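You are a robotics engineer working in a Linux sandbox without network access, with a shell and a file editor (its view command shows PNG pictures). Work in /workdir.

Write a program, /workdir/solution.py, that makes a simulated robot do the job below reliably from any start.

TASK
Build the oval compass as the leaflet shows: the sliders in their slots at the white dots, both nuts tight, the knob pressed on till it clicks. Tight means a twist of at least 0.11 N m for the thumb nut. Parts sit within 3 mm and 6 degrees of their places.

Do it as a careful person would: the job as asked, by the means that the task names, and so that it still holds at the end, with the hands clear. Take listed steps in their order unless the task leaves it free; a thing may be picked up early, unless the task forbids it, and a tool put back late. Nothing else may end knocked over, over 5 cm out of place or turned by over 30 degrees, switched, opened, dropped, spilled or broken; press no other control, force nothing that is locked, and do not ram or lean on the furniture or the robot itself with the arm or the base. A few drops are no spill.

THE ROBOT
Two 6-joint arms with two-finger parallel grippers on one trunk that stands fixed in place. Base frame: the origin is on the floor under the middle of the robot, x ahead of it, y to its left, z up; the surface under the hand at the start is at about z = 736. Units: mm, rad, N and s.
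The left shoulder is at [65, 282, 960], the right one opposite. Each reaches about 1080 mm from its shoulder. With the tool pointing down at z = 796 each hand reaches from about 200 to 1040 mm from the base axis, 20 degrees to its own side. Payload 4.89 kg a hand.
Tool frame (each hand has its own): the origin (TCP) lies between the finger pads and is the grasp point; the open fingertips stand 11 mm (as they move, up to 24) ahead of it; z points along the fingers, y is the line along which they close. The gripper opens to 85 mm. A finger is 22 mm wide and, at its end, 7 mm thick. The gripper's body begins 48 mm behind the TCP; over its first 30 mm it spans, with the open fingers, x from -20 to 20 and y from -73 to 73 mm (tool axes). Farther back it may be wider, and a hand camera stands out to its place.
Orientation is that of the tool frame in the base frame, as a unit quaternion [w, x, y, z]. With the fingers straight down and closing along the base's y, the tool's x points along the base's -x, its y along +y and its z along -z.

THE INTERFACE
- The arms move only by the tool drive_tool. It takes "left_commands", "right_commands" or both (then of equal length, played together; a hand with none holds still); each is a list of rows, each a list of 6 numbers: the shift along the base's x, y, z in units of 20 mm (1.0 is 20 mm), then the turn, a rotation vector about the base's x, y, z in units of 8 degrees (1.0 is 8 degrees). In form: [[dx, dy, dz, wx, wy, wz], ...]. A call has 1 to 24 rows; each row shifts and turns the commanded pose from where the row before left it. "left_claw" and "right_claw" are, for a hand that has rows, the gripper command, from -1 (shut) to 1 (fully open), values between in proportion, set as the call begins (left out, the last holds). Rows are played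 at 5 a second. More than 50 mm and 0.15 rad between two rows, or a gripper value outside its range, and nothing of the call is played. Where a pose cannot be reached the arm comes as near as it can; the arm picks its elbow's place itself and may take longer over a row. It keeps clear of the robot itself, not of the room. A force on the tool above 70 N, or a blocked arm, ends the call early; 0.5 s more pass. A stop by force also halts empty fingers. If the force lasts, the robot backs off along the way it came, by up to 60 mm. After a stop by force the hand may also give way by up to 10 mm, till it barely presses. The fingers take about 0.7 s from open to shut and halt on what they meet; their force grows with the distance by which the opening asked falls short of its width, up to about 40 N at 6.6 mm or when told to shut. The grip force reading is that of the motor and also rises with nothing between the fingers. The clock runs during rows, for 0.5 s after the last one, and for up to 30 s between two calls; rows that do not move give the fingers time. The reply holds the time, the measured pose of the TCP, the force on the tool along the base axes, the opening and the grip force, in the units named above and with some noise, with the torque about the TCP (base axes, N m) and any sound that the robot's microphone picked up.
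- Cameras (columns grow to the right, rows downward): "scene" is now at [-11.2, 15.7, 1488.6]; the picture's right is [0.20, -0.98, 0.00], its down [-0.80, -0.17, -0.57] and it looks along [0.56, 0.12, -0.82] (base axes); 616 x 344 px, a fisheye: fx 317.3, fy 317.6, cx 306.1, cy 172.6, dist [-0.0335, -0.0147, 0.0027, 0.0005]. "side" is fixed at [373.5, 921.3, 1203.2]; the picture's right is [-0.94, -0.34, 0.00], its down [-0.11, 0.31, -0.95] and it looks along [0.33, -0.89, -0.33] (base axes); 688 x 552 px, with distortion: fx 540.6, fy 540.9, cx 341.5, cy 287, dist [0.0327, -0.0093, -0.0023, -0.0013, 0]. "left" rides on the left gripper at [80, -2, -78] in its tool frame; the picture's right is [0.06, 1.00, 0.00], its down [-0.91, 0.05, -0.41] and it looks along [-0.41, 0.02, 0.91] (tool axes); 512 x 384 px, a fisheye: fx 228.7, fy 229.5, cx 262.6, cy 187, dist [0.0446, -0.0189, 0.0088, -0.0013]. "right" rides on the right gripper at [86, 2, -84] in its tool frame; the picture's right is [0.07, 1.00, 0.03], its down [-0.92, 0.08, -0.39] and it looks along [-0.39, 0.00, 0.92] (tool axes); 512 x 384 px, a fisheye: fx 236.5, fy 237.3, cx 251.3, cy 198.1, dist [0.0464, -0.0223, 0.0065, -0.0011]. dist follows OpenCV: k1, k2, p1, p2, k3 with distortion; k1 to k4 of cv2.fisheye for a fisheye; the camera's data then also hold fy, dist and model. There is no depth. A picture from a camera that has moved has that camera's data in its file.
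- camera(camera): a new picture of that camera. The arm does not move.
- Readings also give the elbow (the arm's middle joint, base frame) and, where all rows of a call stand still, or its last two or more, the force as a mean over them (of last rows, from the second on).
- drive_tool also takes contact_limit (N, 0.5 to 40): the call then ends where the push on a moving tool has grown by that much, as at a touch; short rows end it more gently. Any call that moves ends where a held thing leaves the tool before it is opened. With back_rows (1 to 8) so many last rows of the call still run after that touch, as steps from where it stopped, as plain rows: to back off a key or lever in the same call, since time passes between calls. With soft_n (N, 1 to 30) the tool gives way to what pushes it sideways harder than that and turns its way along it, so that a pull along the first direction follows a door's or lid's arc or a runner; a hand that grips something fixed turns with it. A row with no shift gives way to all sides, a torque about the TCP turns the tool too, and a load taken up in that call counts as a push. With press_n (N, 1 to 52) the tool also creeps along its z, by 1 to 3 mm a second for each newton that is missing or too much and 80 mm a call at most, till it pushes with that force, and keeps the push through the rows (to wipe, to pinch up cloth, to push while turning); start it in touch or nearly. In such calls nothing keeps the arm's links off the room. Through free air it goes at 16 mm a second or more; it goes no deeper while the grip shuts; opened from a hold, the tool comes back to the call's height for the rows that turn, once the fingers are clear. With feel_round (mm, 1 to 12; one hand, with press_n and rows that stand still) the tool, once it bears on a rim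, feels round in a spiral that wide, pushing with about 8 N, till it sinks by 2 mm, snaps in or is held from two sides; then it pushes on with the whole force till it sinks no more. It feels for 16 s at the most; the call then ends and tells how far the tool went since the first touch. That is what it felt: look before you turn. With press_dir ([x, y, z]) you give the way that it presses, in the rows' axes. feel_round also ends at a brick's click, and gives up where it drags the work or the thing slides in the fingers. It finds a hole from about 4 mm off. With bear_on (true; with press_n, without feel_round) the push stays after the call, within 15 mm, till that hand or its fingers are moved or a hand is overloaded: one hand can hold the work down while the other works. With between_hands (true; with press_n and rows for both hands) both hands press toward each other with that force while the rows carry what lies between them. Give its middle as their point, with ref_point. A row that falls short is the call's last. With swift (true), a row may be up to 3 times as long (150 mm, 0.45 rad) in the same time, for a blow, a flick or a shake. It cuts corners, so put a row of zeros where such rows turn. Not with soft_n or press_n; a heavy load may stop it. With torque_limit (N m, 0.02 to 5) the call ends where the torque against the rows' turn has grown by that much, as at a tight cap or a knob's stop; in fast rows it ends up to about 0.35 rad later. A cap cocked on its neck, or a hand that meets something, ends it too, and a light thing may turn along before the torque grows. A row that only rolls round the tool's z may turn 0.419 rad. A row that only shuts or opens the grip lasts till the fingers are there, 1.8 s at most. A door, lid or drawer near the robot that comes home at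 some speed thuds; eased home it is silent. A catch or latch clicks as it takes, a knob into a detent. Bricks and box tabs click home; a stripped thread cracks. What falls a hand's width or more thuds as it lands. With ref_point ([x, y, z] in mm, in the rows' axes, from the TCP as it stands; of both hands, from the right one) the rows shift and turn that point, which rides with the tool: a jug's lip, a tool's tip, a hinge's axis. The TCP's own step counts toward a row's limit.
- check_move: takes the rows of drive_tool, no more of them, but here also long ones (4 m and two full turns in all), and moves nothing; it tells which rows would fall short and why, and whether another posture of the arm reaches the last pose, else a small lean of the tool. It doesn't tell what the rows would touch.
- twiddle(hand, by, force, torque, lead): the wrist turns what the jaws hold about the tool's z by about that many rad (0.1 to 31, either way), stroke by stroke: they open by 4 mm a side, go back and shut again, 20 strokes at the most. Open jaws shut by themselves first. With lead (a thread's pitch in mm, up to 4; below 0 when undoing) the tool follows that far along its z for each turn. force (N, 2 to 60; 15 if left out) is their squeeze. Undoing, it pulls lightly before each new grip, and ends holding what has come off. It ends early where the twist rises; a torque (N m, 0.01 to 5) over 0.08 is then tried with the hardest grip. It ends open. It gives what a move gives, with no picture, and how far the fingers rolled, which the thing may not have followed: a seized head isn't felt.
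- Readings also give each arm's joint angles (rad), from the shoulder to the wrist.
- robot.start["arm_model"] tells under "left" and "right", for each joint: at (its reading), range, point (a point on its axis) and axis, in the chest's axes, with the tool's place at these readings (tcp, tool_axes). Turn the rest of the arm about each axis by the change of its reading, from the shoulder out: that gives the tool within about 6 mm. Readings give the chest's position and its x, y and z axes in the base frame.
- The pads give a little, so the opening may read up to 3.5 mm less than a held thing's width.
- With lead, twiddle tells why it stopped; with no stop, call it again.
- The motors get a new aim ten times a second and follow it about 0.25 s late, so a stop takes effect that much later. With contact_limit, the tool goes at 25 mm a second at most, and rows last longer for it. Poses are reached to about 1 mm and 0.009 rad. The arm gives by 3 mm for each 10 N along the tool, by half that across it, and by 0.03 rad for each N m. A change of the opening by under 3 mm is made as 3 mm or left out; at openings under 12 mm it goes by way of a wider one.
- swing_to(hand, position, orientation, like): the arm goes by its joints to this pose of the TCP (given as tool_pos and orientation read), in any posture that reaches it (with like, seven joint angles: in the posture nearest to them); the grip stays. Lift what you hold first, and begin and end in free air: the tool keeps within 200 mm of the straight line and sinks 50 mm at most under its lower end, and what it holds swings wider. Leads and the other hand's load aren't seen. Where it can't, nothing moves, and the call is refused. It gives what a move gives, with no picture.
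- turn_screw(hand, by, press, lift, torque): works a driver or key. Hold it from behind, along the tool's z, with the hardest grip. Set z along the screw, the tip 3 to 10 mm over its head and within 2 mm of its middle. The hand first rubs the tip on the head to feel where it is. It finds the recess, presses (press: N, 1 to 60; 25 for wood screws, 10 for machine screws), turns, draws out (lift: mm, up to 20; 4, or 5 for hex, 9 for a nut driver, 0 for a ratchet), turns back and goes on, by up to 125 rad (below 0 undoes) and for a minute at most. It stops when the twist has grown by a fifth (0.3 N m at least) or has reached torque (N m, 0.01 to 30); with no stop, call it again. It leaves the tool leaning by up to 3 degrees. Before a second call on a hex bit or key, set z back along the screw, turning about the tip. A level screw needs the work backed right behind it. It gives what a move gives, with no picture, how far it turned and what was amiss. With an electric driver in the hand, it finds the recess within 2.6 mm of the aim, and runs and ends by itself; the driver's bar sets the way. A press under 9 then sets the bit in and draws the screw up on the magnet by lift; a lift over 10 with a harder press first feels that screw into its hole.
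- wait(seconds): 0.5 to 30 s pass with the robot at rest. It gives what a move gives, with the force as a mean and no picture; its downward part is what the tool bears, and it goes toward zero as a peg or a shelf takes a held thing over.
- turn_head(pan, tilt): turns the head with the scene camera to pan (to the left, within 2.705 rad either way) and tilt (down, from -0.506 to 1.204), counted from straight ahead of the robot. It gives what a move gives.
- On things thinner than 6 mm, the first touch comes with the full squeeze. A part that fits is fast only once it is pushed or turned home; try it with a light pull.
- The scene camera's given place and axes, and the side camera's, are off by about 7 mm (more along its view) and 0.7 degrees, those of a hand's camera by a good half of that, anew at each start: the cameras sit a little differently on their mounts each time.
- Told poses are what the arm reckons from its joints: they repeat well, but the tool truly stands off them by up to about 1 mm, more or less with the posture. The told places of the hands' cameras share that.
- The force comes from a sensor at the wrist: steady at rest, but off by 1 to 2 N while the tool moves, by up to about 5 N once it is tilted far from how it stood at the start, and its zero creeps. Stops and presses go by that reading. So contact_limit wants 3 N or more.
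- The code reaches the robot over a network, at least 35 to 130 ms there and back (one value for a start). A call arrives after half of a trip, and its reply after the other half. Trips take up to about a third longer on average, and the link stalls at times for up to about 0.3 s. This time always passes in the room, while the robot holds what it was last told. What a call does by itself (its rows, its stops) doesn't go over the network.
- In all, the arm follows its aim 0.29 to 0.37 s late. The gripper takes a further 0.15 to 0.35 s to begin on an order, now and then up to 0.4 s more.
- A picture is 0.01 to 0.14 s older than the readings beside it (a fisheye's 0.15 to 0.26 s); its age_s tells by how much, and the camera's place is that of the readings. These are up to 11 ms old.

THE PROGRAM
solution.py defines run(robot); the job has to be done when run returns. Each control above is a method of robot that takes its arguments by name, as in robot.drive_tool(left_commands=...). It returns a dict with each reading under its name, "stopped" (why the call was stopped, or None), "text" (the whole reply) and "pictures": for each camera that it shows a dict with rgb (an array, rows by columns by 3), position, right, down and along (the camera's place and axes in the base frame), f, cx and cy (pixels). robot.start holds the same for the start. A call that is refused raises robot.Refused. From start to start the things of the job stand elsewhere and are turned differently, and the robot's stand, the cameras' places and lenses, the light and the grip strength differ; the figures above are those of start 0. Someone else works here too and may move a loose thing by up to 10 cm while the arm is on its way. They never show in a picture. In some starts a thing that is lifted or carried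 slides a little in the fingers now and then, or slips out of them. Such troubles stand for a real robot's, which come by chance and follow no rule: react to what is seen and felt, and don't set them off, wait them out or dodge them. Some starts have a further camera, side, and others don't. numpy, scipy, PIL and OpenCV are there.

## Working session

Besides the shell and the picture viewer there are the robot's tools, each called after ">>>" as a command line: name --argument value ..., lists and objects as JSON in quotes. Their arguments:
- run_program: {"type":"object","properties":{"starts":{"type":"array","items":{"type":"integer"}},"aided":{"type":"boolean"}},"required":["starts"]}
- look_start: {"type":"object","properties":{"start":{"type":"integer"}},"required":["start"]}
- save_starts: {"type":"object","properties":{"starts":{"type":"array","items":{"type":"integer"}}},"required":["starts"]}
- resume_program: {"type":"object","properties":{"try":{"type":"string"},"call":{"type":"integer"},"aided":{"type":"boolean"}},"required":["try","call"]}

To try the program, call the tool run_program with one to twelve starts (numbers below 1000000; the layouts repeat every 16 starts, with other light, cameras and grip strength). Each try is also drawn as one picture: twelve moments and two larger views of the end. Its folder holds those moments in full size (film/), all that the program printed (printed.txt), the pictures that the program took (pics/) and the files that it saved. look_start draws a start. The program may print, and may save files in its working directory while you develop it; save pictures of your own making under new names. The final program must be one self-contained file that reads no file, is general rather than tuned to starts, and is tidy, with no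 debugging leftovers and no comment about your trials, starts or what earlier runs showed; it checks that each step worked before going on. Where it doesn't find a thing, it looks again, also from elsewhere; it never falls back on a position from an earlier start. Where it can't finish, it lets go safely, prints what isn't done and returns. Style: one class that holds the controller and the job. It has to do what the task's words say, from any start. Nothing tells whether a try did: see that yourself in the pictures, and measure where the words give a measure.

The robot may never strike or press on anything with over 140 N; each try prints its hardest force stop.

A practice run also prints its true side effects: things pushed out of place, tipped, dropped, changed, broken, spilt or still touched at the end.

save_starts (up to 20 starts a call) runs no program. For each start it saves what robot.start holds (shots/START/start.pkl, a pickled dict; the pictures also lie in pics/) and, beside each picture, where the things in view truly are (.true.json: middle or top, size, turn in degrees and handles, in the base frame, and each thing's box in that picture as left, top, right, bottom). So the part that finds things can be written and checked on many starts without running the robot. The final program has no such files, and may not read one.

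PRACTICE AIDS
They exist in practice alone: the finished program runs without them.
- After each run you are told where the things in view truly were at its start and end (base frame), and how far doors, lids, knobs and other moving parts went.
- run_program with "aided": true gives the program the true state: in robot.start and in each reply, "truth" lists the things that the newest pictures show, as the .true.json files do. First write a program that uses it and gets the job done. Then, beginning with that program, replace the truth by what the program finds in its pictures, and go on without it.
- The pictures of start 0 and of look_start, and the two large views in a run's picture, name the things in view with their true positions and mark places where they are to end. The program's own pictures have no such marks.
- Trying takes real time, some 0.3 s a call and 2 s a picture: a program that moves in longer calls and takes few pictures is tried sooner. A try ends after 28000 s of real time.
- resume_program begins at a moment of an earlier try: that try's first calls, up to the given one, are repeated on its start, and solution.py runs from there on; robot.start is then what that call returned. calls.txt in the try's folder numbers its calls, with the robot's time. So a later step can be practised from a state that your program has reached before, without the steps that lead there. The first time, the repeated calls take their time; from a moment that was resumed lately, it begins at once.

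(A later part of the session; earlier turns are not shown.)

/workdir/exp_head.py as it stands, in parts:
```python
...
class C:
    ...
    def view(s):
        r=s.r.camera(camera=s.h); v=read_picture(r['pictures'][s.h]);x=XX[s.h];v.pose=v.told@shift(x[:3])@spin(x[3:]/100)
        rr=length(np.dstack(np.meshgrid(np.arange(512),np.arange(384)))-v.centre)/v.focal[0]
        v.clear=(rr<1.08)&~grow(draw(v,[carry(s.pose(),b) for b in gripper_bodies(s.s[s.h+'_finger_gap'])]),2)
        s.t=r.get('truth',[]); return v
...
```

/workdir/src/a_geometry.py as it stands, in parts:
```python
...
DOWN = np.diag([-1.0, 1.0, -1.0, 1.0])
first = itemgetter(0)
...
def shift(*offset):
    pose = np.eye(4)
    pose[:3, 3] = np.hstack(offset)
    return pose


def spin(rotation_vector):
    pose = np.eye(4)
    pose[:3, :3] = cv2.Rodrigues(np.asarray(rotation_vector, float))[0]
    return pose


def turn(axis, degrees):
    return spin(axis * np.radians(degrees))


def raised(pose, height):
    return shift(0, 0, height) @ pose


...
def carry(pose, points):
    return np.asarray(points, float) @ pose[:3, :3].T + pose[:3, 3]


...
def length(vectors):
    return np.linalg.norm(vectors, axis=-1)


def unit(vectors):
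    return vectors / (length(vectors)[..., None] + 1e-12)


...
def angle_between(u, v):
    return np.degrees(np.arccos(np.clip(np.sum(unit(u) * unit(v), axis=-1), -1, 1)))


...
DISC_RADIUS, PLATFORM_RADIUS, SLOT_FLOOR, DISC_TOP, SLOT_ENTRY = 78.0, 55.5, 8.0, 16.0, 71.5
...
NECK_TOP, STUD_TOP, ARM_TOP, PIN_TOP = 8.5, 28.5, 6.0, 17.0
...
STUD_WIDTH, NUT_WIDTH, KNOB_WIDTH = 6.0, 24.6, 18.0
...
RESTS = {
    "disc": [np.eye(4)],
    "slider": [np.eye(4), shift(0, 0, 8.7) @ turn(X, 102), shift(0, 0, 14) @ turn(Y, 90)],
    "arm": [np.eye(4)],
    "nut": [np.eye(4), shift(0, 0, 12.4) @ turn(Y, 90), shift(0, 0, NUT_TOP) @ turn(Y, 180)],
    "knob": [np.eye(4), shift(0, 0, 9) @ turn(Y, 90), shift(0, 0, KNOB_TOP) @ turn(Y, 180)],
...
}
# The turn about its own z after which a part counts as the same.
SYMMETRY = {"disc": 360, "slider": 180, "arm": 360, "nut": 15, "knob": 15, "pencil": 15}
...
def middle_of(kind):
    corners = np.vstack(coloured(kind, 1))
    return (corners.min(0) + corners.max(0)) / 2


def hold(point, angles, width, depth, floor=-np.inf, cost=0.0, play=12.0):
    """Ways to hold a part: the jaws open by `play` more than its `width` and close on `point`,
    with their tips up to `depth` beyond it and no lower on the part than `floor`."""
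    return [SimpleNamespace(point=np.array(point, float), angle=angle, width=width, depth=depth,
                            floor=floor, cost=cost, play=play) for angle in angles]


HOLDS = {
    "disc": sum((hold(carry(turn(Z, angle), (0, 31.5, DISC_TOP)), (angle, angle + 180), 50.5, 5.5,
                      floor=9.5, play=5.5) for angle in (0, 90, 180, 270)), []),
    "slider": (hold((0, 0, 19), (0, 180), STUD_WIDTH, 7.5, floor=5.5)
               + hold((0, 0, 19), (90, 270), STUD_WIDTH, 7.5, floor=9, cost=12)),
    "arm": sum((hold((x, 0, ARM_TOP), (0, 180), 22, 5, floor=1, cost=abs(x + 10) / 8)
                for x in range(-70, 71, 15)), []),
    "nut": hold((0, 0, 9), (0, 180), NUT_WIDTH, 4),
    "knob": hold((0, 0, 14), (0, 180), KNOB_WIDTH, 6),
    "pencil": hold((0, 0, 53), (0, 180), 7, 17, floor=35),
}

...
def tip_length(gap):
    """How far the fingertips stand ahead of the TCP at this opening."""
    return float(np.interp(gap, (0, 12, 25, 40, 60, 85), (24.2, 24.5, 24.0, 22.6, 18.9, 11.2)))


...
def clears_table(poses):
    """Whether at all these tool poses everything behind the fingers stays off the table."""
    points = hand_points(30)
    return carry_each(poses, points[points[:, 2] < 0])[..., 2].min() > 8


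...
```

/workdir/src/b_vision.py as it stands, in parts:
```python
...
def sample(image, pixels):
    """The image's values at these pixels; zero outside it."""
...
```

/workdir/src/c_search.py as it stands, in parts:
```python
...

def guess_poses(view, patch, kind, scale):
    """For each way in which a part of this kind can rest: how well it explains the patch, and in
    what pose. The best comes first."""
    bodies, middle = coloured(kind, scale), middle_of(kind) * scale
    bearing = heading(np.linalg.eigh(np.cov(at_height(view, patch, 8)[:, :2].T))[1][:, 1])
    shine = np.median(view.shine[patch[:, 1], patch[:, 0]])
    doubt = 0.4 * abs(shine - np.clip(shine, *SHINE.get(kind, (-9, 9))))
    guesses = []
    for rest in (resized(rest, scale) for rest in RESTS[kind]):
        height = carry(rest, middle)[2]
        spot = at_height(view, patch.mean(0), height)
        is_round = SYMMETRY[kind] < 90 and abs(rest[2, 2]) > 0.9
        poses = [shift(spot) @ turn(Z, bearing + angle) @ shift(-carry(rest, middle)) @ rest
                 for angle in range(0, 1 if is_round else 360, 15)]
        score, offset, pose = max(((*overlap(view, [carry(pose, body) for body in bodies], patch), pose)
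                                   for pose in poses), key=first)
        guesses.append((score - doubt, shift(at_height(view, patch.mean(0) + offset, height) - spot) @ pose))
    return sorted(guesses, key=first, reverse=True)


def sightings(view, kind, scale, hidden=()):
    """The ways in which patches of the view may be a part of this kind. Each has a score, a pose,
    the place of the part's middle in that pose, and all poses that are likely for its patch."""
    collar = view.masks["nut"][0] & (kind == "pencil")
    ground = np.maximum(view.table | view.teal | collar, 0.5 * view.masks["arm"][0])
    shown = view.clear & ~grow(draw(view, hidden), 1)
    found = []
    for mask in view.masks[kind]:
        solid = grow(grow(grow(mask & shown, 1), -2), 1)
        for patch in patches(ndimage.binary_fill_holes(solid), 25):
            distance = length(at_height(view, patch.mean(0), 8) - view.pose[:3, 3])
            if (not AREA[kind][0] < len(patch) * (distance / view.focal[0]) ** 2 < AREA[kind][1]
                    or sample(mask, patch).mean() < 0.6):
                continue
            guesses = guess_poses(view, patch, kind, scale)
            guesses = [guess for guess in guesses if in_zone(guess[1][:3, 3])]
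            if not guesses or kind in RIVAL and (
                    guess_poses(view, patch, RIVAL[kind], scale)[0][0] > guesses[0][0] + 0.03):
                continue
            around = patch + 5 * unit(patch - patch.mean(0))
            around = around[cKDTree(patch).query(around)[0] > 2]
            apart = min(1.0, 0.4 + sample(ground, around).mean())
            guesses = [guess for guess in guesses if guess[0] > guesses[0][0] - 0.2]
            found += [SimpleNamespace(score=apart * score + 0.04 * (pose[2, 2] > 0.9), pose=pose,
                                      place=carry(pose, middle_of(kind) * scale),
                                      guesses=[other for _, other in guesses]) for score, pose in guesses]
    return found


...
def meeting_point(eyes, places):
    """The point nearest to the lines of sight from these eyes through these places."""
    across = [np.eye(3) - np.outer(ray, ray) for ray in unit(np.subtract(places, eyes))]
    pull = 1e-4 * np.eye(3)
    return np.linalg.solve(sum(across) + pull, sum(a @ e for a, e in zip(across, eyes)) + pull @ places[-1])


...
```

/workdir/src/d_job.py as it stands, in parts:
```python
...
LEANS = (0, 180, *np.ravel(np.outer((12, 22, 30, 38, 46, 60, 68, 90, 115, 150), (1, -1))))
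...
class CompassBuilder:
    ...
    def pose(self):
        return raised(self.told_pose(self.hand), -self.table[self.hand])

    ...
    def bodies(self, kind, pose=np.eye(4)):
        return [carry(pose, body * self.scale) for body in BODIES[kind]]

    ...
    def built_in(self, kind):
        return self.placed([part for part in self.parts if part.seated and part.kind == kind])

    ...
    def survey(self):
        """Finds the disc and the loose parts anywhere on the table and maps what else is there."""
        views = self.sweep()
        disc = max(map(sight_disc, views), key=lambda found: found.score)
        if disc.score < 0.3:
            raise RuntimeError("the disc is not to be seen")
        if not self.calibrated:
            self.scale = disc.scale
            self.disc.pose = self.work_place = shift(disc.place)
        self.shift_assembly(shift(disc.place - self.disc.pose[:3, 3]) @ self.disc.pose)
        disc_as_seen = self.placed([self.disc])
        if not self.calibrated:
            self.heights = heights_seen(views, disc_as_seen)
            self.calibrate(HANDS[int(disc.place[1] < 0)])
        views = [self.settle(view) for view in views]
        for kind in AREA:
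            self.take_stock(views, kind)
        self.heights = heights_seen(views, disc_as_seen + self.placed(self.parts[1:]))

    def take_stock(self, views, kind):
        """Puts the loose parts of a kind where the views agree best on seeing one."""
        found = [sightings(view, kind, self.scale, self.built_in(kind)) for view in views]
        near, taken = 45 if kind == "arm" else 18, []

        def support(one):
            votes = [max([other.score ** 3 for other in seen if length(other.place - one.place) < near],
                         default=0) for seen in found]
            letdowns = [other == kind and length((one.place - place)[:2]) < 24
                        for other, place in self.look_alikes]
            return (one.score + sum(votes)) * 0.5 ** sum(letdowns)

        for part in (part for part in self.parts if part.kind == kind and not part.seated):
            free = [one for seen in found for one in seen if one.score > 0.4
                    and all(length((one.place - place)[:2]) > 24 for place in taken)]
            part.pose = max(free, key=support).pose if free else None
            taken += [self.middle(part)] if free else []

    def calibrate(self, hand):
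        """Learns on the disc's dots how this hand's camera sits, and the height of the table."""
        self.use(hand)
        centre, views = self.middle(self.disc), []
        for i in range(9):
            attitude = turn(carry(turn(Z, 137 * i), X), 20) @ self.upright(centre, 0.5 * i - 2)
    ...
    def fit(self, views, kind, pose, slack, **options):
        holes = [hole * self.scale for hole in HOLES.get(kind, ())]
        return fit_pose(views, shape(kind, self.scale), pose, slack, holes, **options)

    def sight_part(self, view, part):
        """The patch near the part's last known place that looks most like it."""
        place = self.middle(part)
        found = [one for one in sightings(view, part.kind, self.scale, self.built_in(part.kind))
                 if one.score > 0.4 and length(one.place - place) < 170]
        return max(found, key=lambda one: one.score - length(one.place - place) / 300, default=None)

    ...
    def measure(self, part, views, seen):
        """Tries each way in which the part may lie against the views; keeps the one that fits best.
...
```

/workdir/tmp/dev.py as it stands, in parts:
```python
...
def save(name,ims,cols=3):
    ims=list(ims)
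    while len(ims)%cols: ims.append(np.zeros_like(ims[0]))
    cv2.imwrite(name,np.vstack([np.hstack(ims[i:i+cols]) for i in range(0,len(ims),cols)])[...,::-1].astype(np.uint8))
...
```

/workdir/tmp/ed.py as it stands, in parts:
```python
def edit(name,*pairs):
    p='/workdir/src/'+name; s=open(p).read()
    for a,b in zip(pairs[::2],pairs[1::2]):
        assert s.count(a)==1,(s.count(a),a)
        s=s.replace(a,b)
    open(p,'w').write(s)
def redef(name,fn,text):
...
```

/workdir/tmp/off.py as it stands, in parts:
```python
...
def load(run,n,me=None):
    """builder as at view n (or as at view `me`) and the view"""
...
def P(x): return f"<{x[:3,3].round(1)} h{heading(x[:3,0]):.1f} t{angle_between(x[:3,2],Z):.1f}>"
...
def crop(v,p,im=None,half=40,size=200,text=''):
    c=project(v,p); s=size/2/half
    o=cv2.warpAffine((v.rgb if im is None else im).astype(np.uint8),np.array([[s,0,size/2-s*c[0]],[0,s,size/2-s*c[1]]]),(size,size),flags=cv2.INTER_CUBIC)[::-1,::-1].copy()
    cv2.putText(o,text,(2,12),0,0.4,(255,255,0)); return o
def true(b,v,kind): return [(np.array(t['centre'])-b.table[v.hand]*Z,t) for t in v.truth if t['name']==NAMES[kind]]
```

```bash
cd /workdir && cat tmp/dev.py | head -40; cat > tmp/u1.py <<'E'
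exec(open('/workdir/tmp/off.py').read())
ims=[]
for run,ns in (('030_start202',(40,41,65,66,67,68)),('030_start203',(54,55,56,57)),('030_start200',(43,44))):
    for n in ns:
        b,v=load(run,n)
        ts=[x for x in true(b,v,'slider') if x[1]['tilt']>20]
        p,t=ts[0]; print(run,n,p.round(1),{k:t[k] for k in t if k not in('name','centre','box')})
        ims.append(crop(v,p,half=45,size=300,text=f'{run[-3:]} v{n}'))
save('u1',ims,4)
E
python tmp/u1.py
```

```text
import sys,glob,pickle,json,os
src=''.join(open(f).read() for f in sorted(glob.glob('/workdir/src/[a-y]_*.py')))
exec(compile(src,'sol','exec'))
def q2T(p,q):
    T=shift(p);T[:3,:3]=Rotation.from_quat([q[1],q[2],q[3],q[0]]).as_matrix();return T
def save(name,ims,cols=3):
    ims=list(ims)
    while len(ims)%cols: ims.append(np.zeros_like(ims[0]))
    cv2.imwrite(name,np.vstack([np.hstack(ims[i:i+cols]) for i in range(0,len(ims),cols)])[...,::-1].astype(np.uint8))
PAL=dict(table=(40,70,40),light=(255,255,255),dark=(140,60,200),green=(0,255,0),teal=(0,200,220),warm=(255,130,0))
def classes(v):
    im=np.zeros(v.rgb.shape,np.uint8);im[v.clear]=110
    for k,c in PAL.items(): im[v.masks[k]]=c
    return im
def overlay(v,bodies,pose,holes=(),size=300,half=None):
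    placed=[carry(pose,b) for b in bodies]
    _,px,_,_=outline(v,placed,[carry(pose,h) for h in holes],1.0)
    c=(px.min(0)+px.max(0))/2; half=half or np.ptp(px,axis=0).max()/2+10; s=size/2/half
    M=np.array([[s,0,size/2-s*c[0]],[0,s,size/2-s*c[1]]])
    im=v.rgb.copy(); im[grow(v.clear,1)&~v.clear]=(0,0,255)
    im=cv2.warpAffine(im,M,(size,size),flags=cv2.INTER_CUBIC).clip(0,255).astype(np.uint8)
    for p in px*s+M[:,2]: cv2.circle(im,tuple(np.round(p).astype(int)),1,(255,0,255),-1)
    return im[::-1,::-1].copy()
030_start202 40 [663.  70.  21.] {'size': [27.0, 15.0, 27.0], 'yaw': 164.0, 'tilt': 53, 'foot_top_z': [750.0, 779.0]}
030_start202 41 [663.  70.  21.] {'size': [27.0, 15.0, 27.0], 'yaw': 164.0, 'tilt': 53, 'foot_top_z': [750.0, 779.0]}
030_start202 65 [695.  61.  22.] {'size': [27.0, 15.0, 27.0], 'yaw': 164.0, 'tilt': 49, 'foot_top_z': [750.0, 779.0]}
030_start202 66 [695.  61.  22.] {'size': [27.0, 15.0, 27.0], 'yaw': 164.0, 'tilt': 49, 'foot_top_z': [750.0, 779.0]}
030_start202 67 [696.  63.  19.] {'size': [27.0, 15.0, 27.0], 'yaw': 163.0, 'tilt': 70, 'foot_top_z': [750.0, 773.0]}
030_start202 68 [696.  63.  19.] {'size': [27.0, 15.0, 27.0], 'yaw': 163.0, 'tilt': 70, 'foot_top_z': [750.0, 773.0]}
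030_start203 54 [637.   97.   24.6] {'size': [30.0, 17.0, 30.0], 'yaw': 44.0, 'tilt': 51, 'foot_top_z': [749.0, 781.0]}
030_start203 55 [637.   97.   24.6] {'size': [30.0, 17.0, 30.0], 'yaw': 44.0, 'tilt': 51, 'foot_top_z': [749.0, 781.0]}
030_start203 56 [639.   97.   21.6] {'size': [30.0, 17.0, 30.0], 'yaw': 44.0, 'tilt': 70, 'foot_top_z': [749.0, 775.0]}
030_start203 57 [639.   97.   21.6] {'size': [30.0, 17.0, 30.0], 'yaw': 44.0, 'tilt': 70, 'foot_top_z': [749.0, 775.0]}
030_start200 43 [ 663. -209.    6.] {'size': [29.0, 17.0, 30.0], 'yaw': -141.0, 'tilt': 102, 'foot_top_z': [729.0, 752.0]}
030_start200 44 [ 663. -209.    6.] {'size': [29.0, 17.0, 30.0], 'yaw': -141.0, 'tilt': 102, 'foot_top_z': [729.0, 752.0]}Traceback (most recent call last):
  File "/workdir/tmp/u1.py", line 9, in <module>
    save('u1',ims,4)
    ~~~~^^^^^^^^^^^^
  File "<string>", line 9, in save
cv2.error: OpenCV(4.12.0) /io/opencv/modules/imgcodecs/src/loadsave.cpp:1051: error: (-2:Unspecified error) could not find a writer for the specified extension in function 'imwrite_'
```

```bash
cd /workdir && sed -i "s#save('u1'#save('tmp/u1.png'#" tmp/u1.py && python tmp/u1.py >/dev/null
```

```text
(no output)
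```

View /workdir/tmp/u1.png

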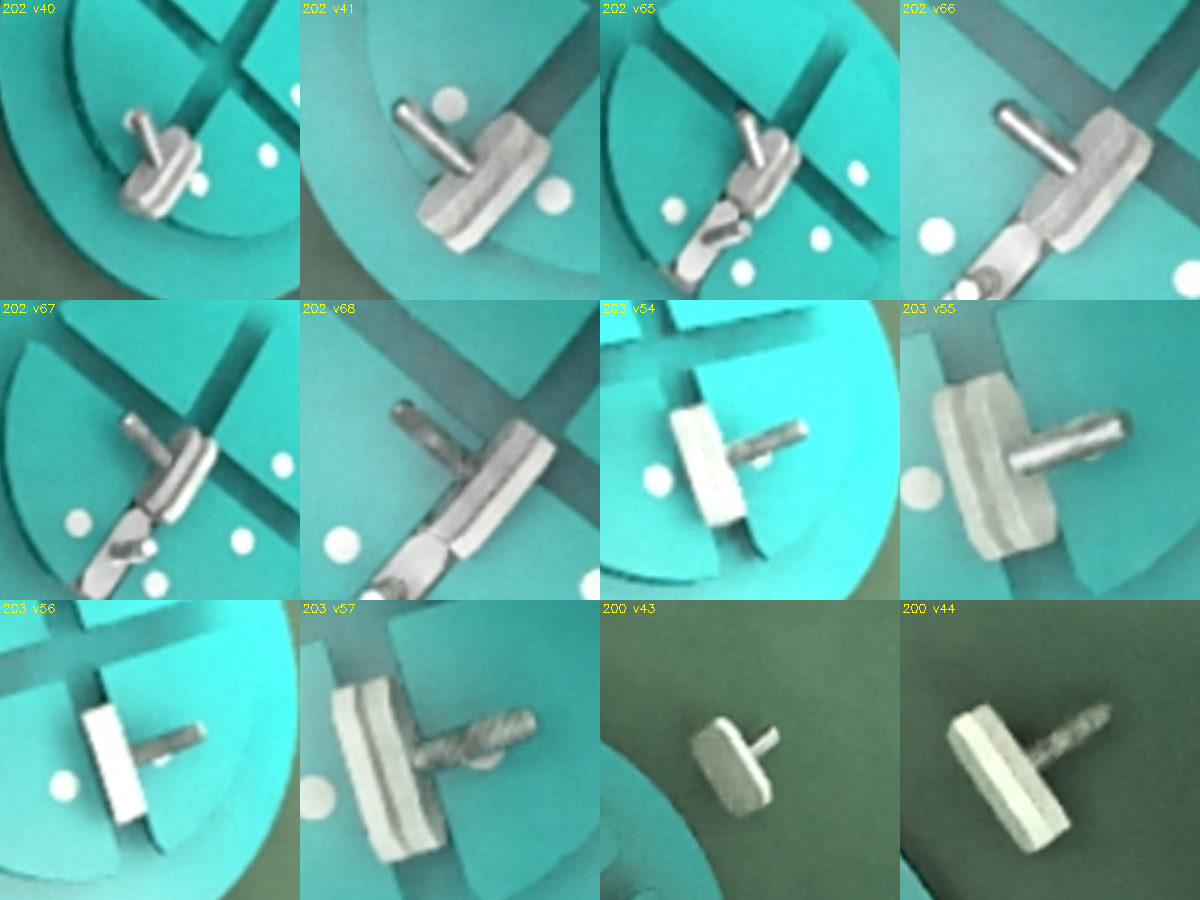

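```bash
cd /workdir && cat tmp/ed.py && cat > tmp/u2.py <<'E'
exec(open('/workdir/tmp/off.py').read())
for run,ns in (('030_start202',(40,42,44,65,67,69,71,83)),('030_start203',(54,56,66,70))):
    for n in ns:
        b,v1=load(run,n); b,v2=load(run,n+1)
        p,t=[x for x in true(b,v2,'slider') if x[1]['tilt']>20][0]
        part=min([s for s in b.sliders if not s.seated and s.pose is not None],key=lambda s:length(b.middle(s)-p))
        views=[v1,v2]; seen=[b.sight_part(v,part) for v in views]
        middle=middle_of('slider')*b.scale; place=seen[-1].place
        lift = meeting_point([view.pose[:3, 3] for view in views], [one.place for one in seen])
        print(run,n,p.round(1),t['tilt'],'lift',lift.round(1),[round(s.score,2) for s in seen])
        half_turn = shift(place) @ turn(Z, 180) @ shift(-place)
        guesses = seen[-1].guesses + [half_turn @ pose for pose in seen[-1].guesses if abs(pose[2, 2]) < 0.9]
        o=[]
        for g in guesses:
            f=b.fit(views,'slider',g,(6,6,0.1,0,0,12)); s=f'   g{angle_between(g[:3,2],Z):.0f} flat {f[1]:.2f}'
            for a in (0,-45,45):
                h=g@turn(X,a)
                f=b.fit(views,'slider',shift(lift - carry(h, middle)) @ h,(6, 6, 6, 15, 15, 12), reaches=(9, 6, 4, 3, 2, 2))
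                s+=f' | {a}: {f[1]:.2f} t{angle_between(f[0][:3,2],Z):.0f} e{length(carry(f[0],middle)-p):.1f}'
            print(s)
E
python tmp/u2.py
```

```text
def edit(name,*pairs):
    p='/workdir/src/'+name; s=open(p).read()
    for a,b in zip(pairs[::2],pairs[1::2]):
        assert s.count(a)==1,(s.count(a),a)
        s=s.replace(a,b)
    open(p,'w').write(s)
def redef(name,fn,text):
    import re
    p='/workdir/src/'+name; s=open(p).read()
    m=re.search(r'^( *)def '+fn+r'\(',s,re.M); ind=m.group(1)
    e=re.compile(r'\n(\n+) {0,%d}\S'%len(ind)).search(s,m.end())
    end=e.start()+1 if e else len(s.rstrip('\n'))+1
    s=s[:m.start()]+text.strip('\n')+'\n'+s[end:] if text else s[:m.start()]+s[end:].lstrip('\n')
    open(p,'w').write(s)
030_start202 40 [663.  70.  21.] 53 lift [660.3  63.3  28.5] [np.float64(0.71), np.float64(0.7)]
   g102 flat 0.35 | 0: 0.21 t106 e12.5 | -45: 0.46 t45 e4.4 | 45: 0.22 t143 e17.5
   g0 flat 0.37 | 0: 0.45 t10 e9.2 | -45: 0.41 t36 e6.7 | 45: 0.48 t41 e3.3
   g102 flat 0.38 | 0: 0.27 t120 e10.3 | -45: 0.37 t36 e6.8 | 45: 0.55 t164 e15.6
030_start202 42 [663.  70.  21.] 53 lift [660.9  66.1  23.2] [np.float64(0.79), np.float64(0.73)]
   g102 flat 0.33 | 0: 0.60 t117 e4.1 | -45: 0.75 t54 e0.7 | 45: 0.62 t123 e10.1
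   g0 flat 0.39 | 0: 0.47 t11 e12.5 | -45: 0.76 t54 e0.7 | 45: 0.36 t52 e12.5
   g102 flat 0.24 | 0: 0.31 t92 e6.4 | -45: 0.36 t53 e12.8 | 45: 0.33 t153 e6.4
030_start202 44 [662.  71.  22.] 47 lift [659.9  68.1  35.9] [np.float64(0.77), np.float64(0.71)]
   g102 flat 0.43 | 0: 0.41 t107 e7.8 | -45: 0.71 t57 e1.8 | 45: 0.37 t126 e11.0
   g0 flat 0.33 | 0: 0.50 t13 e11.7 | -45: 0.70 t54 e1.6 | 45: 0.25 t42 e12.2
   g102 flat 0.27 | 0: 0.27 t115 e11.9 | -45: 0.28 t57 e7.6 | 45: 0.31 t142 e5.9
030_start202 65 [695.  61.  22.] 49 lift [693.2  53.8  27. ] [np.float64(0.74), np.float64(0.63)]
   g0 flat 0.48 | 0: 0.43 t14 e9.4 | -45: 0.30 t38 e8.1 | 45: 0.48 t23 e6.5
   g102 flat 0.44 | 0: 0.37 t92 e10.9 | -45: 0.31 t48 e4.3 | 45: 0.36 t152 e13.3
   g102 flat 0.23 | 0: 0.33 t108 e13.8 | -45: 0.37 t22 e11.4 | 45: 0.27 t143 e6.4
030_start202 67 [696.  63.  19.] 70 lift [693.   57.5  33.1] [np.float64(0.71), np.float64(0.59)]
   g102 flat 0.51 | 0: 0.29 t106 e20.3 | -45: 0.46 t52 e12.6 | 45: 0.36 t136 e14.0
   g0 flat 0.30 | 0: 0.47 t7 e15.7 | -45: 0.28 t46 e19.0 | 45: 0.42 t47 e9.1
   g102 flat 0.14 | 0: 0.28 t104 e11.1 | -45: 0.30 t39 e15.1 | 45: 0.23 t141 e16.0
030_start202 69 [696.   63.   19.6] 70 lift [693.6  58.4  34.3] [np.float64(0.66), np.float64(0.74)]
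   g102 flat 0.39 | 0: 0.37 t117 e11.5 | -45: 0.45 t44 e16.5 | 45: 0.28 t165 e13.8
   g0 flat 0.33 | 0: 0.38 t12 e17.3 | -45: 0.35 t22 e25.1 | 45: 0.46 t42 e16.5
   g102 flat 0.25 | 0: 0.32 t106 e17.3 | -45: 0.39 t33 e22.6 | 45: 0.32 t144 e10.1
030_start202 71 [696.   63.   19.6] 70 lift [694.3  59.3  17.4] [np.float64(0.55), np.float64(0.73)]
   g102 flat 0.46 | 0: 0.54 t103 e5.1 | -45: 0.68 t65 e0.8 | 45: 0.52 t116 e2.1
   g0 flat 0.29 | 0: 0.47 t15 e6.2 | -45: 0.45 t36 e8.4 | 45: 0.72 t68 e0.9
   g102 flat 0.23 | 0: 0.32 t97 e3.0 | -45: 0.53 t2 e6.2 | 45: 0.31 t158 e5.2
030_start202 83 [696.  63.  19.] 70 lift [692.7  58.   35.1] [np.float64(0.7), np.float64(0.7)]
   g102 flat 0.45 | 0: 0.37 t112 e19.8 | -45: 0.39 t53 e13.1 | 45: 0.37 t152 e24.6
   g0 flat 0.22 | 0: 0.41 t3 e16.2 | -45: 0.27 t39 e14.7 | 45: 0.77 t67 e2.5
   g102 flat 0.20 | 0: 0.25 t109 e21.1 | -45: 0.30 t40 e14.5 | 45: 0.24 t145 e14.8
030_start203 54 [637.   97.   24.6] 51 lift [631.  103.   31.4] [np.float64(0.67), np.float64(0.69)]
   g0 flat 0.39 | 0: 0.52 t9 e8.4 | -45: 0.65 t36 e2.1 | 45: 0.31 t48 e13.8
   g102 flat 0.36 | 0: 0.47 t93 e8.3 | -45: 0.82 t52 e0.7 | 45: 0.32 t143 e7.3
   g102 flat 0.35 | 0: 0.25 t93 e11.0 | -45: 0.27 t54 e13.9 | 45: 0.31 t158 e12.4
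030_start203 56 [639.   97.   21.6] 70 lift [636.8  98.5  19.1] [np.float64(0.61), np.float64(0.76)]
   g102 flat 0.37 | 0: 0.67 t107 e7.9 | -45: 0.53 t37 e1.4 | 45: 0.56 t140 e4.1
   g102 flat 0.22 | 0: 0.29 t118 e7.1 | -45: 0.27 t67 e9.1 | 45: 0.35 t163 e6.0
030_start203 66 [639.   97.   22.6] 70 lift [636.9  97.3  20.9] [np.float64(0.67), np.float64(0.73)]
   g102 flat 0.36 | 0: 0.59 t110 e7.3 | -45: 0.76 t73 e2.2 | 45: 0.39 t140 e4.4
   g0 flat 0.26 | 0: 0.40 t9 e6.3 | -45: 0.34 t38 e2.2 | 45: 0.76 t73 e2.1
   g102 flat 0.18 | 0: 0.26 t109 e4.4 | -45: 0.23 t61 e2.9 | 45: 0.53 t171 e10.4
030_start203 70 [639.   97.   22.6] 71 lift [637.3  98.   20.4] [np.float64(0.68), np.float64(0.77)]
   g102 flat 0.37 | 0: 0.61 t110 e7.4 | -45: 0.77 t75 e2.4 | 45: 0.61 t110 e7.1
   g102 flat 0.18 | 0: 0.25 t100 e4.7 | -45: 0.36 t65 e3.9 | 45: 0.42 t172 e9.6
```

```bash
cd /workdir && cp -r src tmp/src_before_lying && cat > tmp/e.py <<'E'
exec(open('/workdir/tmp/ed.py').read())
edit('a_geometry.py',
'''# The turn about its own z after which''',
'''# Further ways in which it can rest on the disc: on the rim, on the top, or with an edge in a slot.
PERCHES = {kind: [raised(rest, height) for rest in RESTS[kind] for height in (SLOT_FLOOR, DISC_TOP)]
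           for kind in ("slider", "nut", "knob", "pencil")}
PERCHES["slider"] += [shift(0, 0, 13.9) @ turn(X, 51), shift(0, 0, 15.3) @ turn(X, 70)]
# The turn about its own z after which''',
'''def hold(point, angles, width, depth, floor=-np.inf, cost=0.0, play=12.0):
    """Ways to hold a part: the jaws open by `play` more than its `width` and close on `point`,
    with their tips up to `depth` beyond it and no lower on the part than `floor`."""
    return [SimpleNamespace(point=np.array(point, float), angle=angle, width=width, depth=depth,
                            floor=floor, cost=cost, play=play) for angle in angles]
''','''def hold(point, angles, width, depth, face=(11, 0), floor=1.0, cost=0.0, play=12.0, cants=(0,)):
    """Ways to hold a part: the jaws open by `play` more than its `width` and close on `point`,
    with their tips up to `depth` beyond it and no lower on the part than `floor`. What they close
    on reaches as far aside and up from the point as `face` says. With a cant, the part is put down
    leaning by that much, and rights itself."""
    return [SimpleNamespace(point=np.array(point, float), angle=angle, width=width, depth=depth,
                            face=face, floor=floor, cost=cost, play=play, cant=cant)
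            for angle in angles for cant in cants]
''',
'''    "slider": (hold((0, 0, 19), (0, 180), STUD_WIDTH, 7.5, floor=5.5)
               + hold((0, 0, 19), (90, 270), STUD_WIDTH, 7.5, floor=9, cost=12)),
    "arm": sum((hold((x, 0, ARM_TOP), (0, 180), 22, 5, floor=1, cost=abs(x + 10) / 8)
                for x in range(-70, 71, 15)), []),
    "nut": hold((0, 0, 9), (0, 180), NUT_WIDTH, 4),
    "knob": hold((0, 0, 14), (0, 180), KNOB_WIDTH, 6),
    "pencil": hold((0, 0, 53), (0, 180), 7, 17, floor=35),
''','''    "slider": (hold((0, 0, 19), (0, 180), STUD_WIDTH, 7.5, (0, 6), floor=5.5)
               + hold((0, 0, 21), (90, 270), STUD_WIDTH, 9.5, (0, 4), floor=9, cost=12)
               + hold((0, 0, 10.5), (90, 270), 28, 4, (0, 0), cost=20, cants=(22, -22))),
    "arm": sum((hold((x, 0, ARM_TOP), (0, 180), 22, 5, cost=abs(x + 10) / 8)
                for x in range(-70, 71, 15)), []),
    "nut": hold((0, 0, 9), (0, 180), NUT_WIDTH, 4, (3, 4)),
    "knob": hold((0, 0, 14), (0, 180), KNOB_WIDTH, 6, (2, 5)),
    "pencil": hold((0, 0, 53), (0, 180), 7, 17, (1, 11), floor=35),
''')
edit('c_search.py',
'''    guesses = []
    for rest in (resized(rest, scale) for rest in RESTS[kind]):''',
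'''    perches = PERCHES.get(kind, []) if sample(view.teal, surroundings(patch)).mean() > 0.35 else []
    guesses = []
    for rest in (resized(rest, scale) for rest in RESTS[kind] + perches):''',
'''def guess_poses(''','''def surroundings(patch):
    around = patch + 5 * unit(patch - patch.mean(0))
    return around[cKDTree(patch).query(around)[0] > 2]


def guess_poses(''',
'''            around = patch + 5 * unit(patch - patch.mean(0))
            around = around[cKDTree(patch).query(around)[0] > 2]
            apart = min(1.0, 0.4 + sample(ground, around).mean())''',
'''            apart = min(1.0, 0.4 + sample(ground, surroundings(patch)).mean())''')
redef('d_job.py','take_stock','''
    def take_stock(self, views, kind):
        """Puts the loose parts of a kind where the views agree best on seeing one; the one that
        lies nearest to the disc comes first."""
        found = [sightings(view, kind, self.scale, self.built_in(kind)) for view in views]
        loose = [part for part in self.parts if part.kind == kind and not part.seated]
        near, taken = 45 if kind == "arm" else 18, []

        def support(one):
            votes = [max([other.score ** 3 for other in seen if length(other.place - one.place) < near],
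                         default=0) for seen in found]
            letdowns = [other == kind and length((one.place - place)[:2]) < 24
                        for other, place in self.look_alikes]
            return (one.score + sum(votes)) * 0.5 ** sum(letdowns)

        for one in sorted((one for seen in found for one in seen if one.score > 0.4), key=support)[::-1]:
            if all(length((one.place - other.place)[:2]) > 24 for other in taken):
                taken.append(one)
        poses = sorted((one.pose for one in taken[:len(loose)]),
                       key=lambda pose: length((pose - self.disc.pose)[:2, 3]))
        for part, pose in itertools.zip_longest(loose, poses):
            part.pose = pose
''')
redef('d_job.py','grips','''
    def ground(self, place):
        """The height of the disc under this place, or else of the table."""
        radius = length((place - self.disc.pose[:3, 3])[:2]) / self.scale
        return self.scale * (DISC_TOP if radius < PLATFORM_RADIUS else SLOT_FLOOR * (radius < DISC_RADIUS))

    def grips(self, part):
        """Every way to take the part as it lies."""
        poses = [part.pose @ turn(Z, twist) for twist in range(0, 180, SYMMETRY[part.kind])]
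        if part is self.arm and abs(part.pose[2, 1]) > 0.1:
            slope = part.pose[2, 1]
            poses += [raised(part.pose @ spin(-np.arcsin(slope) * X), -11 * self.scale * abs(slope))]
        ways = itertools.product(poses, HOLDS[part.kind], LEANS)
        return [grip for grip in (self.grip_on(part, *one) for one in ways) if grip]

    def grip_on(self, part, pose, hold, lean):
        """The grip with this hold and lean, if there is room for it: the tool's pose in the part's
        frame, and how the part rests once it is put down. A grip from its underside can only lay
        it down; any other can stand it up."""
        canted = turn(Z, hold.angle) @ turn(Y, hold.cant)
        tips = shift(hold.point * self.scale) @ canted @ turn(Y, lean) @ DOWN
        stands = abs(lean) < 80
        if stands:
            rest = turn(Z, hold.angle) @ inv(canted)
            rest = raised(rest, max(-np.vstack(self.bodies(part.kind, rest))[:, 2].min(), 0))
        else:
            rest = resized(RESTS[part.kind][:2][-1], self.scale)
        frames, width = (pose @ tips, rest @ tips), hold.width * self.scale
        if any(frame[2, 2] > -0.3 or abs(frame[2, 1]) > 0.4 for frame in frames):
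            return None
        floors = (1.2 + (part is not self.disc) * self.ground(frames[0][:3, 3]),
                  hold.floor * self.scale if stands else 1.0)
        depth = min(hold.depth, *((frame[2, 3] - floor - np.abs(frame[2, :2]) @ (11, width / 2 + 12))
                                  / -frame[2, 2] for frame, floor in zip(frames, floors)))
        tool = tips @ shift(0, 0, depth - tip_length(width))
        bite = depth + np.abs(turn(Y, lean)[::2, 2]) @ hold.face
        if bite < 2 or not clears_table(np.array([pose, rest]) @ tool):
            return None
        cost = (hold.cost + 0.5 * (hold.depth - depth) + 40 * abs(frames[0][2, 1]) + 10 * (lean != 0)
                + 0.15 * abs(lean) + (0 if stands else 120 if abs(pose[2, 2]) < 0.5 else 60))
        true = stands if part is self.pencil else lean == hold.cant == 0 and part.pose[2, 2] > 0.997
        return SimpleNamespace(pose=pose, tool=tool, rest=rest, width=width, gap=width + hold.play,
                               cost=cost, true=true, bite=bite, stands=stands)
''')
E
python tmp/e.py && cat > tmp/u3.py <<'E'
exec(open('/workdir/tmp/off.py').read())
b,v=load('030_start200',44)
import time
for part in (b.sliders[0],b.nuts[0],b.knob,b.pencil,b.arm):
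    for rest in RESTS[part.kind]+PERCHES.get(part.kind,[])[-2:]:
        ondisc=any(rest is r for r in PERCHES.get(part.kind,[]))
        part.pose=shift((b.disc.pose[:3,3] if ondisc else (600,100,0)))@resized(rest,b.scale)
        t=time.time(); gs=sorted(b.grips(part),key=lambda g:g.cost)
        seen=[];
        for g in gs:
            d=f"[lean{180-angle_between(g.tool[:3,2],Z):.0f} w{g.width:.0f} c{g.cost:.0f} bite{g.bite:.1f} tilt{180-angle_between((g.pose@g.tool)[:3,2],Z):.0f}]"
            if d[:12] not in [s[:12] for s in seen]: seen.append(d)
        print(part.kind,P(rest),len(gs),f'{time.time()-t:.2f}s',' '.join(seen[:5]))
E
python tmp/u3.py; cat > tmp/u2.py <<'E'
exec(open('/workdir/tmp/off.py').read())
import time
for run,ns in (('030_start202',(40,42,44,65,67,69,71,83)),('030_start203',(54,56,66,70))):
    for n in ns:
        b,v1=load(run,n); b,v2=load(run,n+1)
        p,t=[x for x in true(b,v2,'slider') if x[1]['tilt']>20][0]
        part=min([s for s in b.sliders if not s.seated and s.pose is not None],key=lambda s:length(b.middle(s)-p))
        t0=time.time()
        views=[v1,v2]; seen=[b.sight_part(v,part) for v in views]
        ok=b.measure(part,views,seen)
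        print(run,n,t['tilt'],[round(s.score,2) for s in seen],ok,P(part.pose),(b.middle(part)-p).round(1),round(b.fit(views,'slider',part.pose,(1,1,1,1,1,1),reaches=(2,))[1],2),f'{time.time()-t0:.1f}s')
E
python tmp/u2.py
```

```text
slider <[0. 0. 0.] h0.0 t0.0> 80 0.03s [lean0 w6 c0 bite13.5 tilt0] [lean12 w6 c12 bite13.4 tilt12] [lean0 w6 c12 bite13.5 tilt0] [lean22 w6 c13 bite13.1 tilt22] [lean30 w6 c14 bite12.7 tilt30]
slider <[0.  0.  8.7] h0.0 t102.0> 7 0.01s [lean90 w29 c41 bite3.4 tilt12] [lean115 w6 c164 bite2.6 tilt13] [lean112 w29 c164 bite3.8 tilt10] [lean93 w29 c167 bite3.9 tilt9]
slider <[ 0.  0. 14.] h0.0 t90.0> 5 0.01s [lean22 w6 c13 bite13.1 tilt68] [lean30 w6 c14 bite12.7 tilt60] [lean38 w6 c16 bite12.2 tilt52] [lean60 w6 c19 bite10.5 tilt30] [lean68 w6 c20 bite9.7 tilt22]
slider <[ 0.   0.  13.9] h0.0 t51.0> 19 0.02s [lean0 w6 c15 bite7.0 tilt51] [lean12 w6 c26 bite8.4 tilt39] [lean22 w6 c27 bite9.5 tilt29] [lean30 w6 c28 bite10.4 tilt21] [lean38 w6 c29 bite10.5 tilt13]
slider <[ 0.   0.  15.3] h0.0 t70.0> 5 0.01s [lean38 w6 c33 bite2.8 tilt32] [lean46 w6 c33 bite4.0 tilt24] [lean60 w6 c34 bite5.7 tilt10] [lean68 w6 c34 bite6.7 tilt2]
nut <[0. 0. 0.] h0.0 t0.0> 240 0.08s [lean0 w26 c0 bite8.0 tilt0] [lean12 w26 c12 bite8.5 tilt12] [lean22 w26 c13 bite8.8 tilt22] [lean30 w26 c15 bite8.1 tilt30] [lean38 w26 c17 bite6.8 tilt38]
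nut <[ 0.   0.  12.4] h0.0 t90.0> 15 0.03s [lean22 w26 c13 bite8.8 tilt68] [lean30 w26 c15 bite8.3 tilt60] [lean38 w26 c17 bite7.0 tilt52] [lean60 w26 c22 bite2.3 tilt30] [lean90 w26 c144 bite7.0 tilt0]
nut <[ 0.  0. 14.] h180.0 t180.0> 12 0.03s [lean150 w26 c95 bite3.3 tilt30]
nut <[ 0.  0. 22.] h180.0 t180.0> 0 0.03s 
nut <[ 0.  0. 30.] h180.0 t180.0> 12 0.03s [lean150 w26 c95 bite3.3 tilt30]
knob <[0. 0. 0.] h0.0 t0.0> 288 0.09s [lean0 w19 c0 bite11.0 tilt0] [lean12 w19 c12 bite11.3 tilt12] [lean22 w19 c13 bite11.4 tilt22] [lean30 w19 c14 bite11.3 tilt30] [lean38 w19 c16 bite11.2 tilt38]
knob <[0. 0. 9.] h0.0 t90.0> 13 0.03s [lean30 w19 c19 bite2.7 tilt60] [lean38 w19 c19 bite4.4 tilt52] [lean60 w19 c20 bite7.3 tilt30] [lean68 w19 c21 bite8.1 tilt22] [lean90 w19 c144 bite8.0 tilt0]
knob <[ 0.  0. 24.] h180.0 t180.0> 24 0.03s [lean115 w19 c91 bite2.2 tilt65] [lean150 w19 c97 bite3.1 tilt30]
knob <[ 0.  0. 32.] h180.0 t180.0> 0 0.03s 
knob <[ 0.  0. 40.] h180.0 t180.0> 24 0.03s [lean115 w19 c91 bite2.2 tilt65] [lean150 w19 c97 bite3.1 tilt30]
pencil <[ 0.   0.  14.5] h0.0 t0.0> 312 0.09s [lean0 w7 c0 bite28.0 tilt0] [lean12 w7 c12 bite27.8 tilt12] [lean22 w7 c14 bite26.4 tilt22] [lean30 w7 c15 bite25.4 tilt30] [lean38 w7 c17 bite24.5 tilt38]
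pencil <[ 0.   0.  10.7] h180.0 t95.5> 11 0.03s [lean46 w7 c28 bite2.7 tilt50] [lean60 w7 c29 bite4.3 tilt36] [lean68 w7 c29 bite4.6 tilt28] [lean90 w7 c150 bite4.6 tilt6] [lean115 w7 c155 bite6.6 tilt20]
pencil <[ 0.   0.  18.7] h180.0 t95.5> 0 0.03s 
pencil <[ 0.   0.  26.7] h180.0 t95.5> 11 0.03s [lean46 w7 c28 bite2.7 tilt50] [lean60 w7 c29 bite4.3 tilt36] [lean68 w7 c29 bite4.6 tilt28] [lean90 w7 c150 bite4.6 tilt6] [lean115 w7 c155 bite6.6 tilt20]
arm <[0. 0. 0.] h0.0 t0.0> 200 0.06s [lean0 w23 c0 bite5.0 tilt0] [lean12 w23 c13 bite5.1 tilt12] [lean22 w23 c15 bite5.1 tilt22] [lean30 w23 c17 bite5.0 tilt30] [lean38 w23 c19 bite4.6 tilt38]
030_start202 40 53 [np.float64(0.71), np.float64(0.76)] True <[659.7  59.3  15.1] h164.0 t59.8> [-0.1  0.6  0.8] 0.77 3.4s
030_start202 42 53 [np.float64(0.79), np.float64(0.75)] True <[660.1  59.8  13.2] h163.7 t51.0> [ 0.  -0.1  0.7] 0.76 1.6s
030_start202 44 47 [np.float64(0.77), np.float64(0.78)] True <[659.9  60.1  15.8] h166.5 t56.1> [0.4 0.1 1.3] 0.72 3.3s
030_start202 65 49 [np.float64(0.74), np.float64(0.67)] True <[692.2  50.7  13.2] h164.4 t51.0> [-0.  -0.1 -0.3] 0.67 3.7s
030_start202 67 70 [np.float64(0.71), np.float64(0.59)] True <[691.6  50.4  14.6] h162.1 t70.0> [-0.5 -0.5  0.2] 0.74 1.6s
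030_start202 69 70 [np.float64(0.66), np.float64(0.74)] True <[691.5  50.1  14.6] h162.1 t70.0> [-0.5 -0.8 -0.4] 0.59 3.6s
030_start202 71 70 [np.float64(0.55), np.float64(0.73)] True <[691.6  50.4  14.6] h162.5 t70.0> [-0.6 -0.5 -0.4] 0.7 3.8s
030_start202 83 70 [np.float64(0.7), np.float64(0.7)] True <[691.7  50.4  14.6] h162.2 t70.0> [-0.4 -0.4  0.2] 0.76 1.7s
030_start203 54 51 [np.float64(0.67), np.float64(0.78)] True <[629.  105.2  14.7] h44.4 t51.0> [ 0.2 -0.2 -0.4] 0.78 1.9s
030_start203 56 70 [np.float64(0.61), np.float64(0.77)] True <[629.4 106.7  16.2] h44.1 t70.0> [ 0.2 -0.5 -0.2] 0.68 1.6s
030_start203 66 70 [np.float64(0.67), np.float64(0.79)] True <[629.2 106.3  16.2] h44.6 t70.0> [ 0.2 -0.8 -1.2] 0.68 3.5s
030_start203 70 71 [np.float64(0.68), np.float64(0.8)] True <[629.2 107.1  16.2] h43.0 t70.0> [-0.1 -0.3 -1.2] 0.7 3.2s
```

```bash
cd /workdir && cat > tmp/e.py <<'E'
exec(open('/workdir/tmp/ed.py').read())
edit('d_job.py',
'''        cost = (hold.cost + 0.5 * (hold.depth - depth) + 40 * abs(frames[0][2, 1]) + 10 * (lean != 0)
                + 0.15 * abs(lean) + (0 if stands else 120 if abs(pose[2, 2]) < 0.5 else 60))
''','''        cost = (hold.cost + 0.5 * (hold.depth - depth) + 2 * max(5 - bite, 0) + 40 * abs(frames[0][2, 1])
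                + 10 * (lean != 0) + 0.15 * max(abs(lean), angle_between(frames[0][:3, 2], -Z))
                + (0 if stands else 120 if abs(pose[2, 2]) < 0.5 else 60))
''')
E
python tmp/e.py; python tmp/u3.py | head -14 | cut -c1-200; cat tmp/mkexp.sh; cat exp_head.py | head -30; grep -n "snap v4[01] \|snap v5[45] " runs/030_start20[23]/log.txt;  grep -n "snap v4[34] " runs/030_start200/log.txt
```

```text
slider <[0. 0. 0.] h0.0 t0.0> 80 0.03s [lean0 w6 c0 bite13.5 tilt0] [lean12 w6 c12 bite13.4 tilt12] [lean0 w6 c12 bite13.5 tilt0] [lean22 w6 c13 bite13.1 tilt22] [lean30 w6 c15 bite12.7 tilt30]
slider <[0.  0.  8.7] h0.0 t102.0> 7 0.01s [lean90 w29 c44 bite3.4 tilt12] [lean112 w29 c166 bite3.8 tilt10] [lean115 w6 c168 bite2.6 tilt13] [lean93 w29 c169 bite3.9 tilt9]
slider <[ 0.  0. 14.] h0.0 t90.0> 5 0.01s [lean38 w6 c18 bite12.2 tilt52] [lean60 w6 c19 bite10.5 tilt30] [lean30 w6 c19 bite12.7 tilt60] [lean68 w6 c20 bite9.7 tilt22] [lean22 w6 c20 bite13.1 tilt68]
slider <[ 0.   0.  13.9] h0.0 t51.0> 19 0.02s [lean0 w6 c23 bite7.0 tilt51] [lean30 w6 c28 bite10.4 tilt21] [lean22 w6 c28 bite9.5 tilt29] [lean38 w6 c29 bite10.5 tilt13] [lean46 w6 c30 bite9.4 tilt5]
slider <[ 0.   0.  15.3] h0.0 t70.0> 5 0.01s [lean60 w6 c34 bite5.7 tilt10] [lean68 w6 c34 bite6.7 tilt2] [lean46 w6 c35 bite4.0 tilt24] [lean38 w6 c37 bite2.8 tilt32]
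nut <[0. 0. 0.] h0.0 t0.0> 240 0.08s [lean0 w26 c0 bite8.0 tilt0] [lean12 w26 c12 bite8.5 tilt12] [lean22 w26 c13 bite8.8 tilt22] [lean30 w26 c15 bite8.1 tilt30] [lean38 w26 c17 bite6.8 tilt38]
nut <[ 0.   0.  12.4] h0.0 t90.0> 15 0.03s [lean38 w26 c19 bite7.0 tilt52] [lean30 w26 c19 bite8.3 tilt60] [lean22 w26 c20 bite8.8 tilt68] [lean60 w26 c28 bite2.3 tilt30] [lean90 w26 c144 bite7.0 tilt
nut <[ 0.  0. 14.] h180.0 t180.0> 12 0.03s [lean150 w26 c99 bite3.3 tilt30]
nut <[ 0.  0. 22.] h180.0 t180.0> 0 0.03s 
nut <[ 0.  0. 30.] h180.0 t180.0> 12 0.03s [lean150 w26 c99 bite3.3 tilt30]
knob <[0. 0. 0.] h0.0 t0.0> 288 0.10s [lean0 w19 c0 bite11.0 tilt0] [lean12 w19 c12 bite11.3 tilt12] [lean22 w19 c13 bite11.4 tilt22] [lean30 w19 c15 bite11.3 tilt30] [lean38 w19 c16 bite11.2 tilt38]
knob <[0. 0. 9.] h0.0 t90.0> 13 0.03s [lean60 w19 c20 bite7.3 tilt30] [lean68 w19 c21 bite8.1 tilt22] [lean38 w19 c22 bite4.4 tilt52] [lean30 w19 c28 bite2.7 tilt60] [lean90 w19 c144 bite8.0 tilt0]
knob <[ 0.  0. 24.] h180.0 t180.0> 24 0.04s [lean115 w19 c97 bite2.2 tilt65] [lean150 w19 c100 bite3.1 tilt30]
knob <[ 0.  0. 32.] h180.0 t180.0> 0 0.03s 
#!/bin/bash
# mkexp.sh run view  < body (python using b)
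cd /workdir; ./mk.sh >/dev/null
cat >> solution.py <<EOT

def run(robot):
    b=Debug.__new__(Debug); d=pickle.load(gzip.open('/workdir/runs/$1/v%03d.pkl'%$2)); vars(b).update(d['me'])
    b.heights=b.heights.astype(np.float32); b.robot=Spy(robot); b.state=robot.start
    def S(t=''): print(t,fmt(b.pose()),b.reading('ft_force'),b.reading('moment'),b.reading('finger_gap'),(b.state['stopped'] or '')[:200],b.state.get('heard') or '')
EOT
sed 's/^/    /' >> solution.py
import pickle
XX={'left':np.array([2.19,-3.31,5.08,-0.21,0.08,0.02]),'right':np.array([-1.03,2.56,9.44,-0.39,0.2,-0.84])}
def q2T(p,q):
    T=shift(p);T[:3,:3]=Rotation.from_quat([q[1],q[2],q[3],q[0]]).as_matrix();return T
class C:
    def __init__(s,robot): s.r=robot; s.s=robot.start; s.h='right'
    def pose(s): return q2T(s.s[s.h+'_tool_pos'],s.s[s.h+'_orientation'])
    def rows(s,rows,gap=None,**kw):
        a={s.h+'_commands':[[float(x) for x in r] for r in rows]}
        if gap is not None:a[s.h+'_claw']=gap/42.5-1
        s.s=s.r.drive_tool(**a,**kw)
    def go(s,T,gap=None,step=40,pre=(),**kw):
        P=s.pose(); d=T[:3,3]-P[:3,3]; w=Rotation.from_matrix(T[:3,:3]@P[:3,:3].T).as_rotvec()
        n=max(1,int(np.ceil(max(length(d)/step,length(w)/0.14))))
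        rows=list(pre)+[np.r_[d/n/20,np.degrees(w)/n/8]]*n+[-np.array(p) for p in pre]+[[0]*6]*2
        while rows:
            s.rows(rows[:24],gap,**kw); rows=rows[24:]
            if s.s['stopped']: break
    def fine(s,T,gap=None):
        s.go(T,gap); s.go(T,pre=[[0,0,.2,0,0,.2],[0]*6])
    def show(s,tag=''):
        r=s.s;h=s.h
        extra=[l for l in r['text'].split('\n') if not l.startswith(('left','right','chest','head','time','stopped'))]
        print(tag,r['time'],r[h+'_tool_pos'],round(heading(-s.pose()[:3,0]),1),'F',r[h+'_ft_force'],'M',r[h+'_moment'][2],'gap',r[h+'_finger_gap'],(r['stopped'] or '')[:60],extra or '')
    def view(s):
        r=s.r.camera(camera=s.h); v=read_picture(r['pictures'][s.h]);x=XX[s.h];v.pose=v.told@shift(x[:3])@spin(x[3:]/100)
        rr=length(np.dstack(np.meshgrid(np.arange(512),np.arange(384)))-v.centre)/v.focal[0]
        v.clear=(rr<1.08)&~grow(draw(v,[carry(s.pose(),b) for b in gripper_bodies(s.s[s.h+'_finger_gap'])]),2)
        s.t=r.get('truth',[]); return v
    def truth(s,*names):
runs/030_start202/log.txt:96:105   221   snap v40 right <[664.6 174.2 121.3] h-150.0 t166.1>
runs/030_start202/log.txt:98:107   224   snap v41 right <[738.8  88.9  79.2] h-151.8 t179.6>
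runs/030_start202/log.txt:158:142   296   snap v54 left <[753.4 300.9 229.7] h-157.1 t160.0>
runs/030_start202/log.txt:159:144   300   snap v55 left <[604.4 248.2 230.1] h-175.1 t179.9>
runs/030_start203/log.txt:124:127   262    snap v40 right <[751.   70.5  77.7] h156.0 t168.8>
runs/030_start203/log.txt:125:129   265    snap v41 right <[584.5  76.3  95.7] h125.6 t160.0>
runs/030_start203/log.txt:209:192   392   snap v54 right <[614.7 176.1 123.9] h-147.9 t165.5>
runs/030_start203/log.txt:211:194   394   snap v55 right <[700.2 133.1  82.5] h-148.5 t179.7>
125:132   271   snap v43 right <[667.4 -74.6 125.8] h-168.9 t165.7>
127:134   274   snap v44 right <[ 731.4 -191.3   85.4] h-172.1 t179.6>
```

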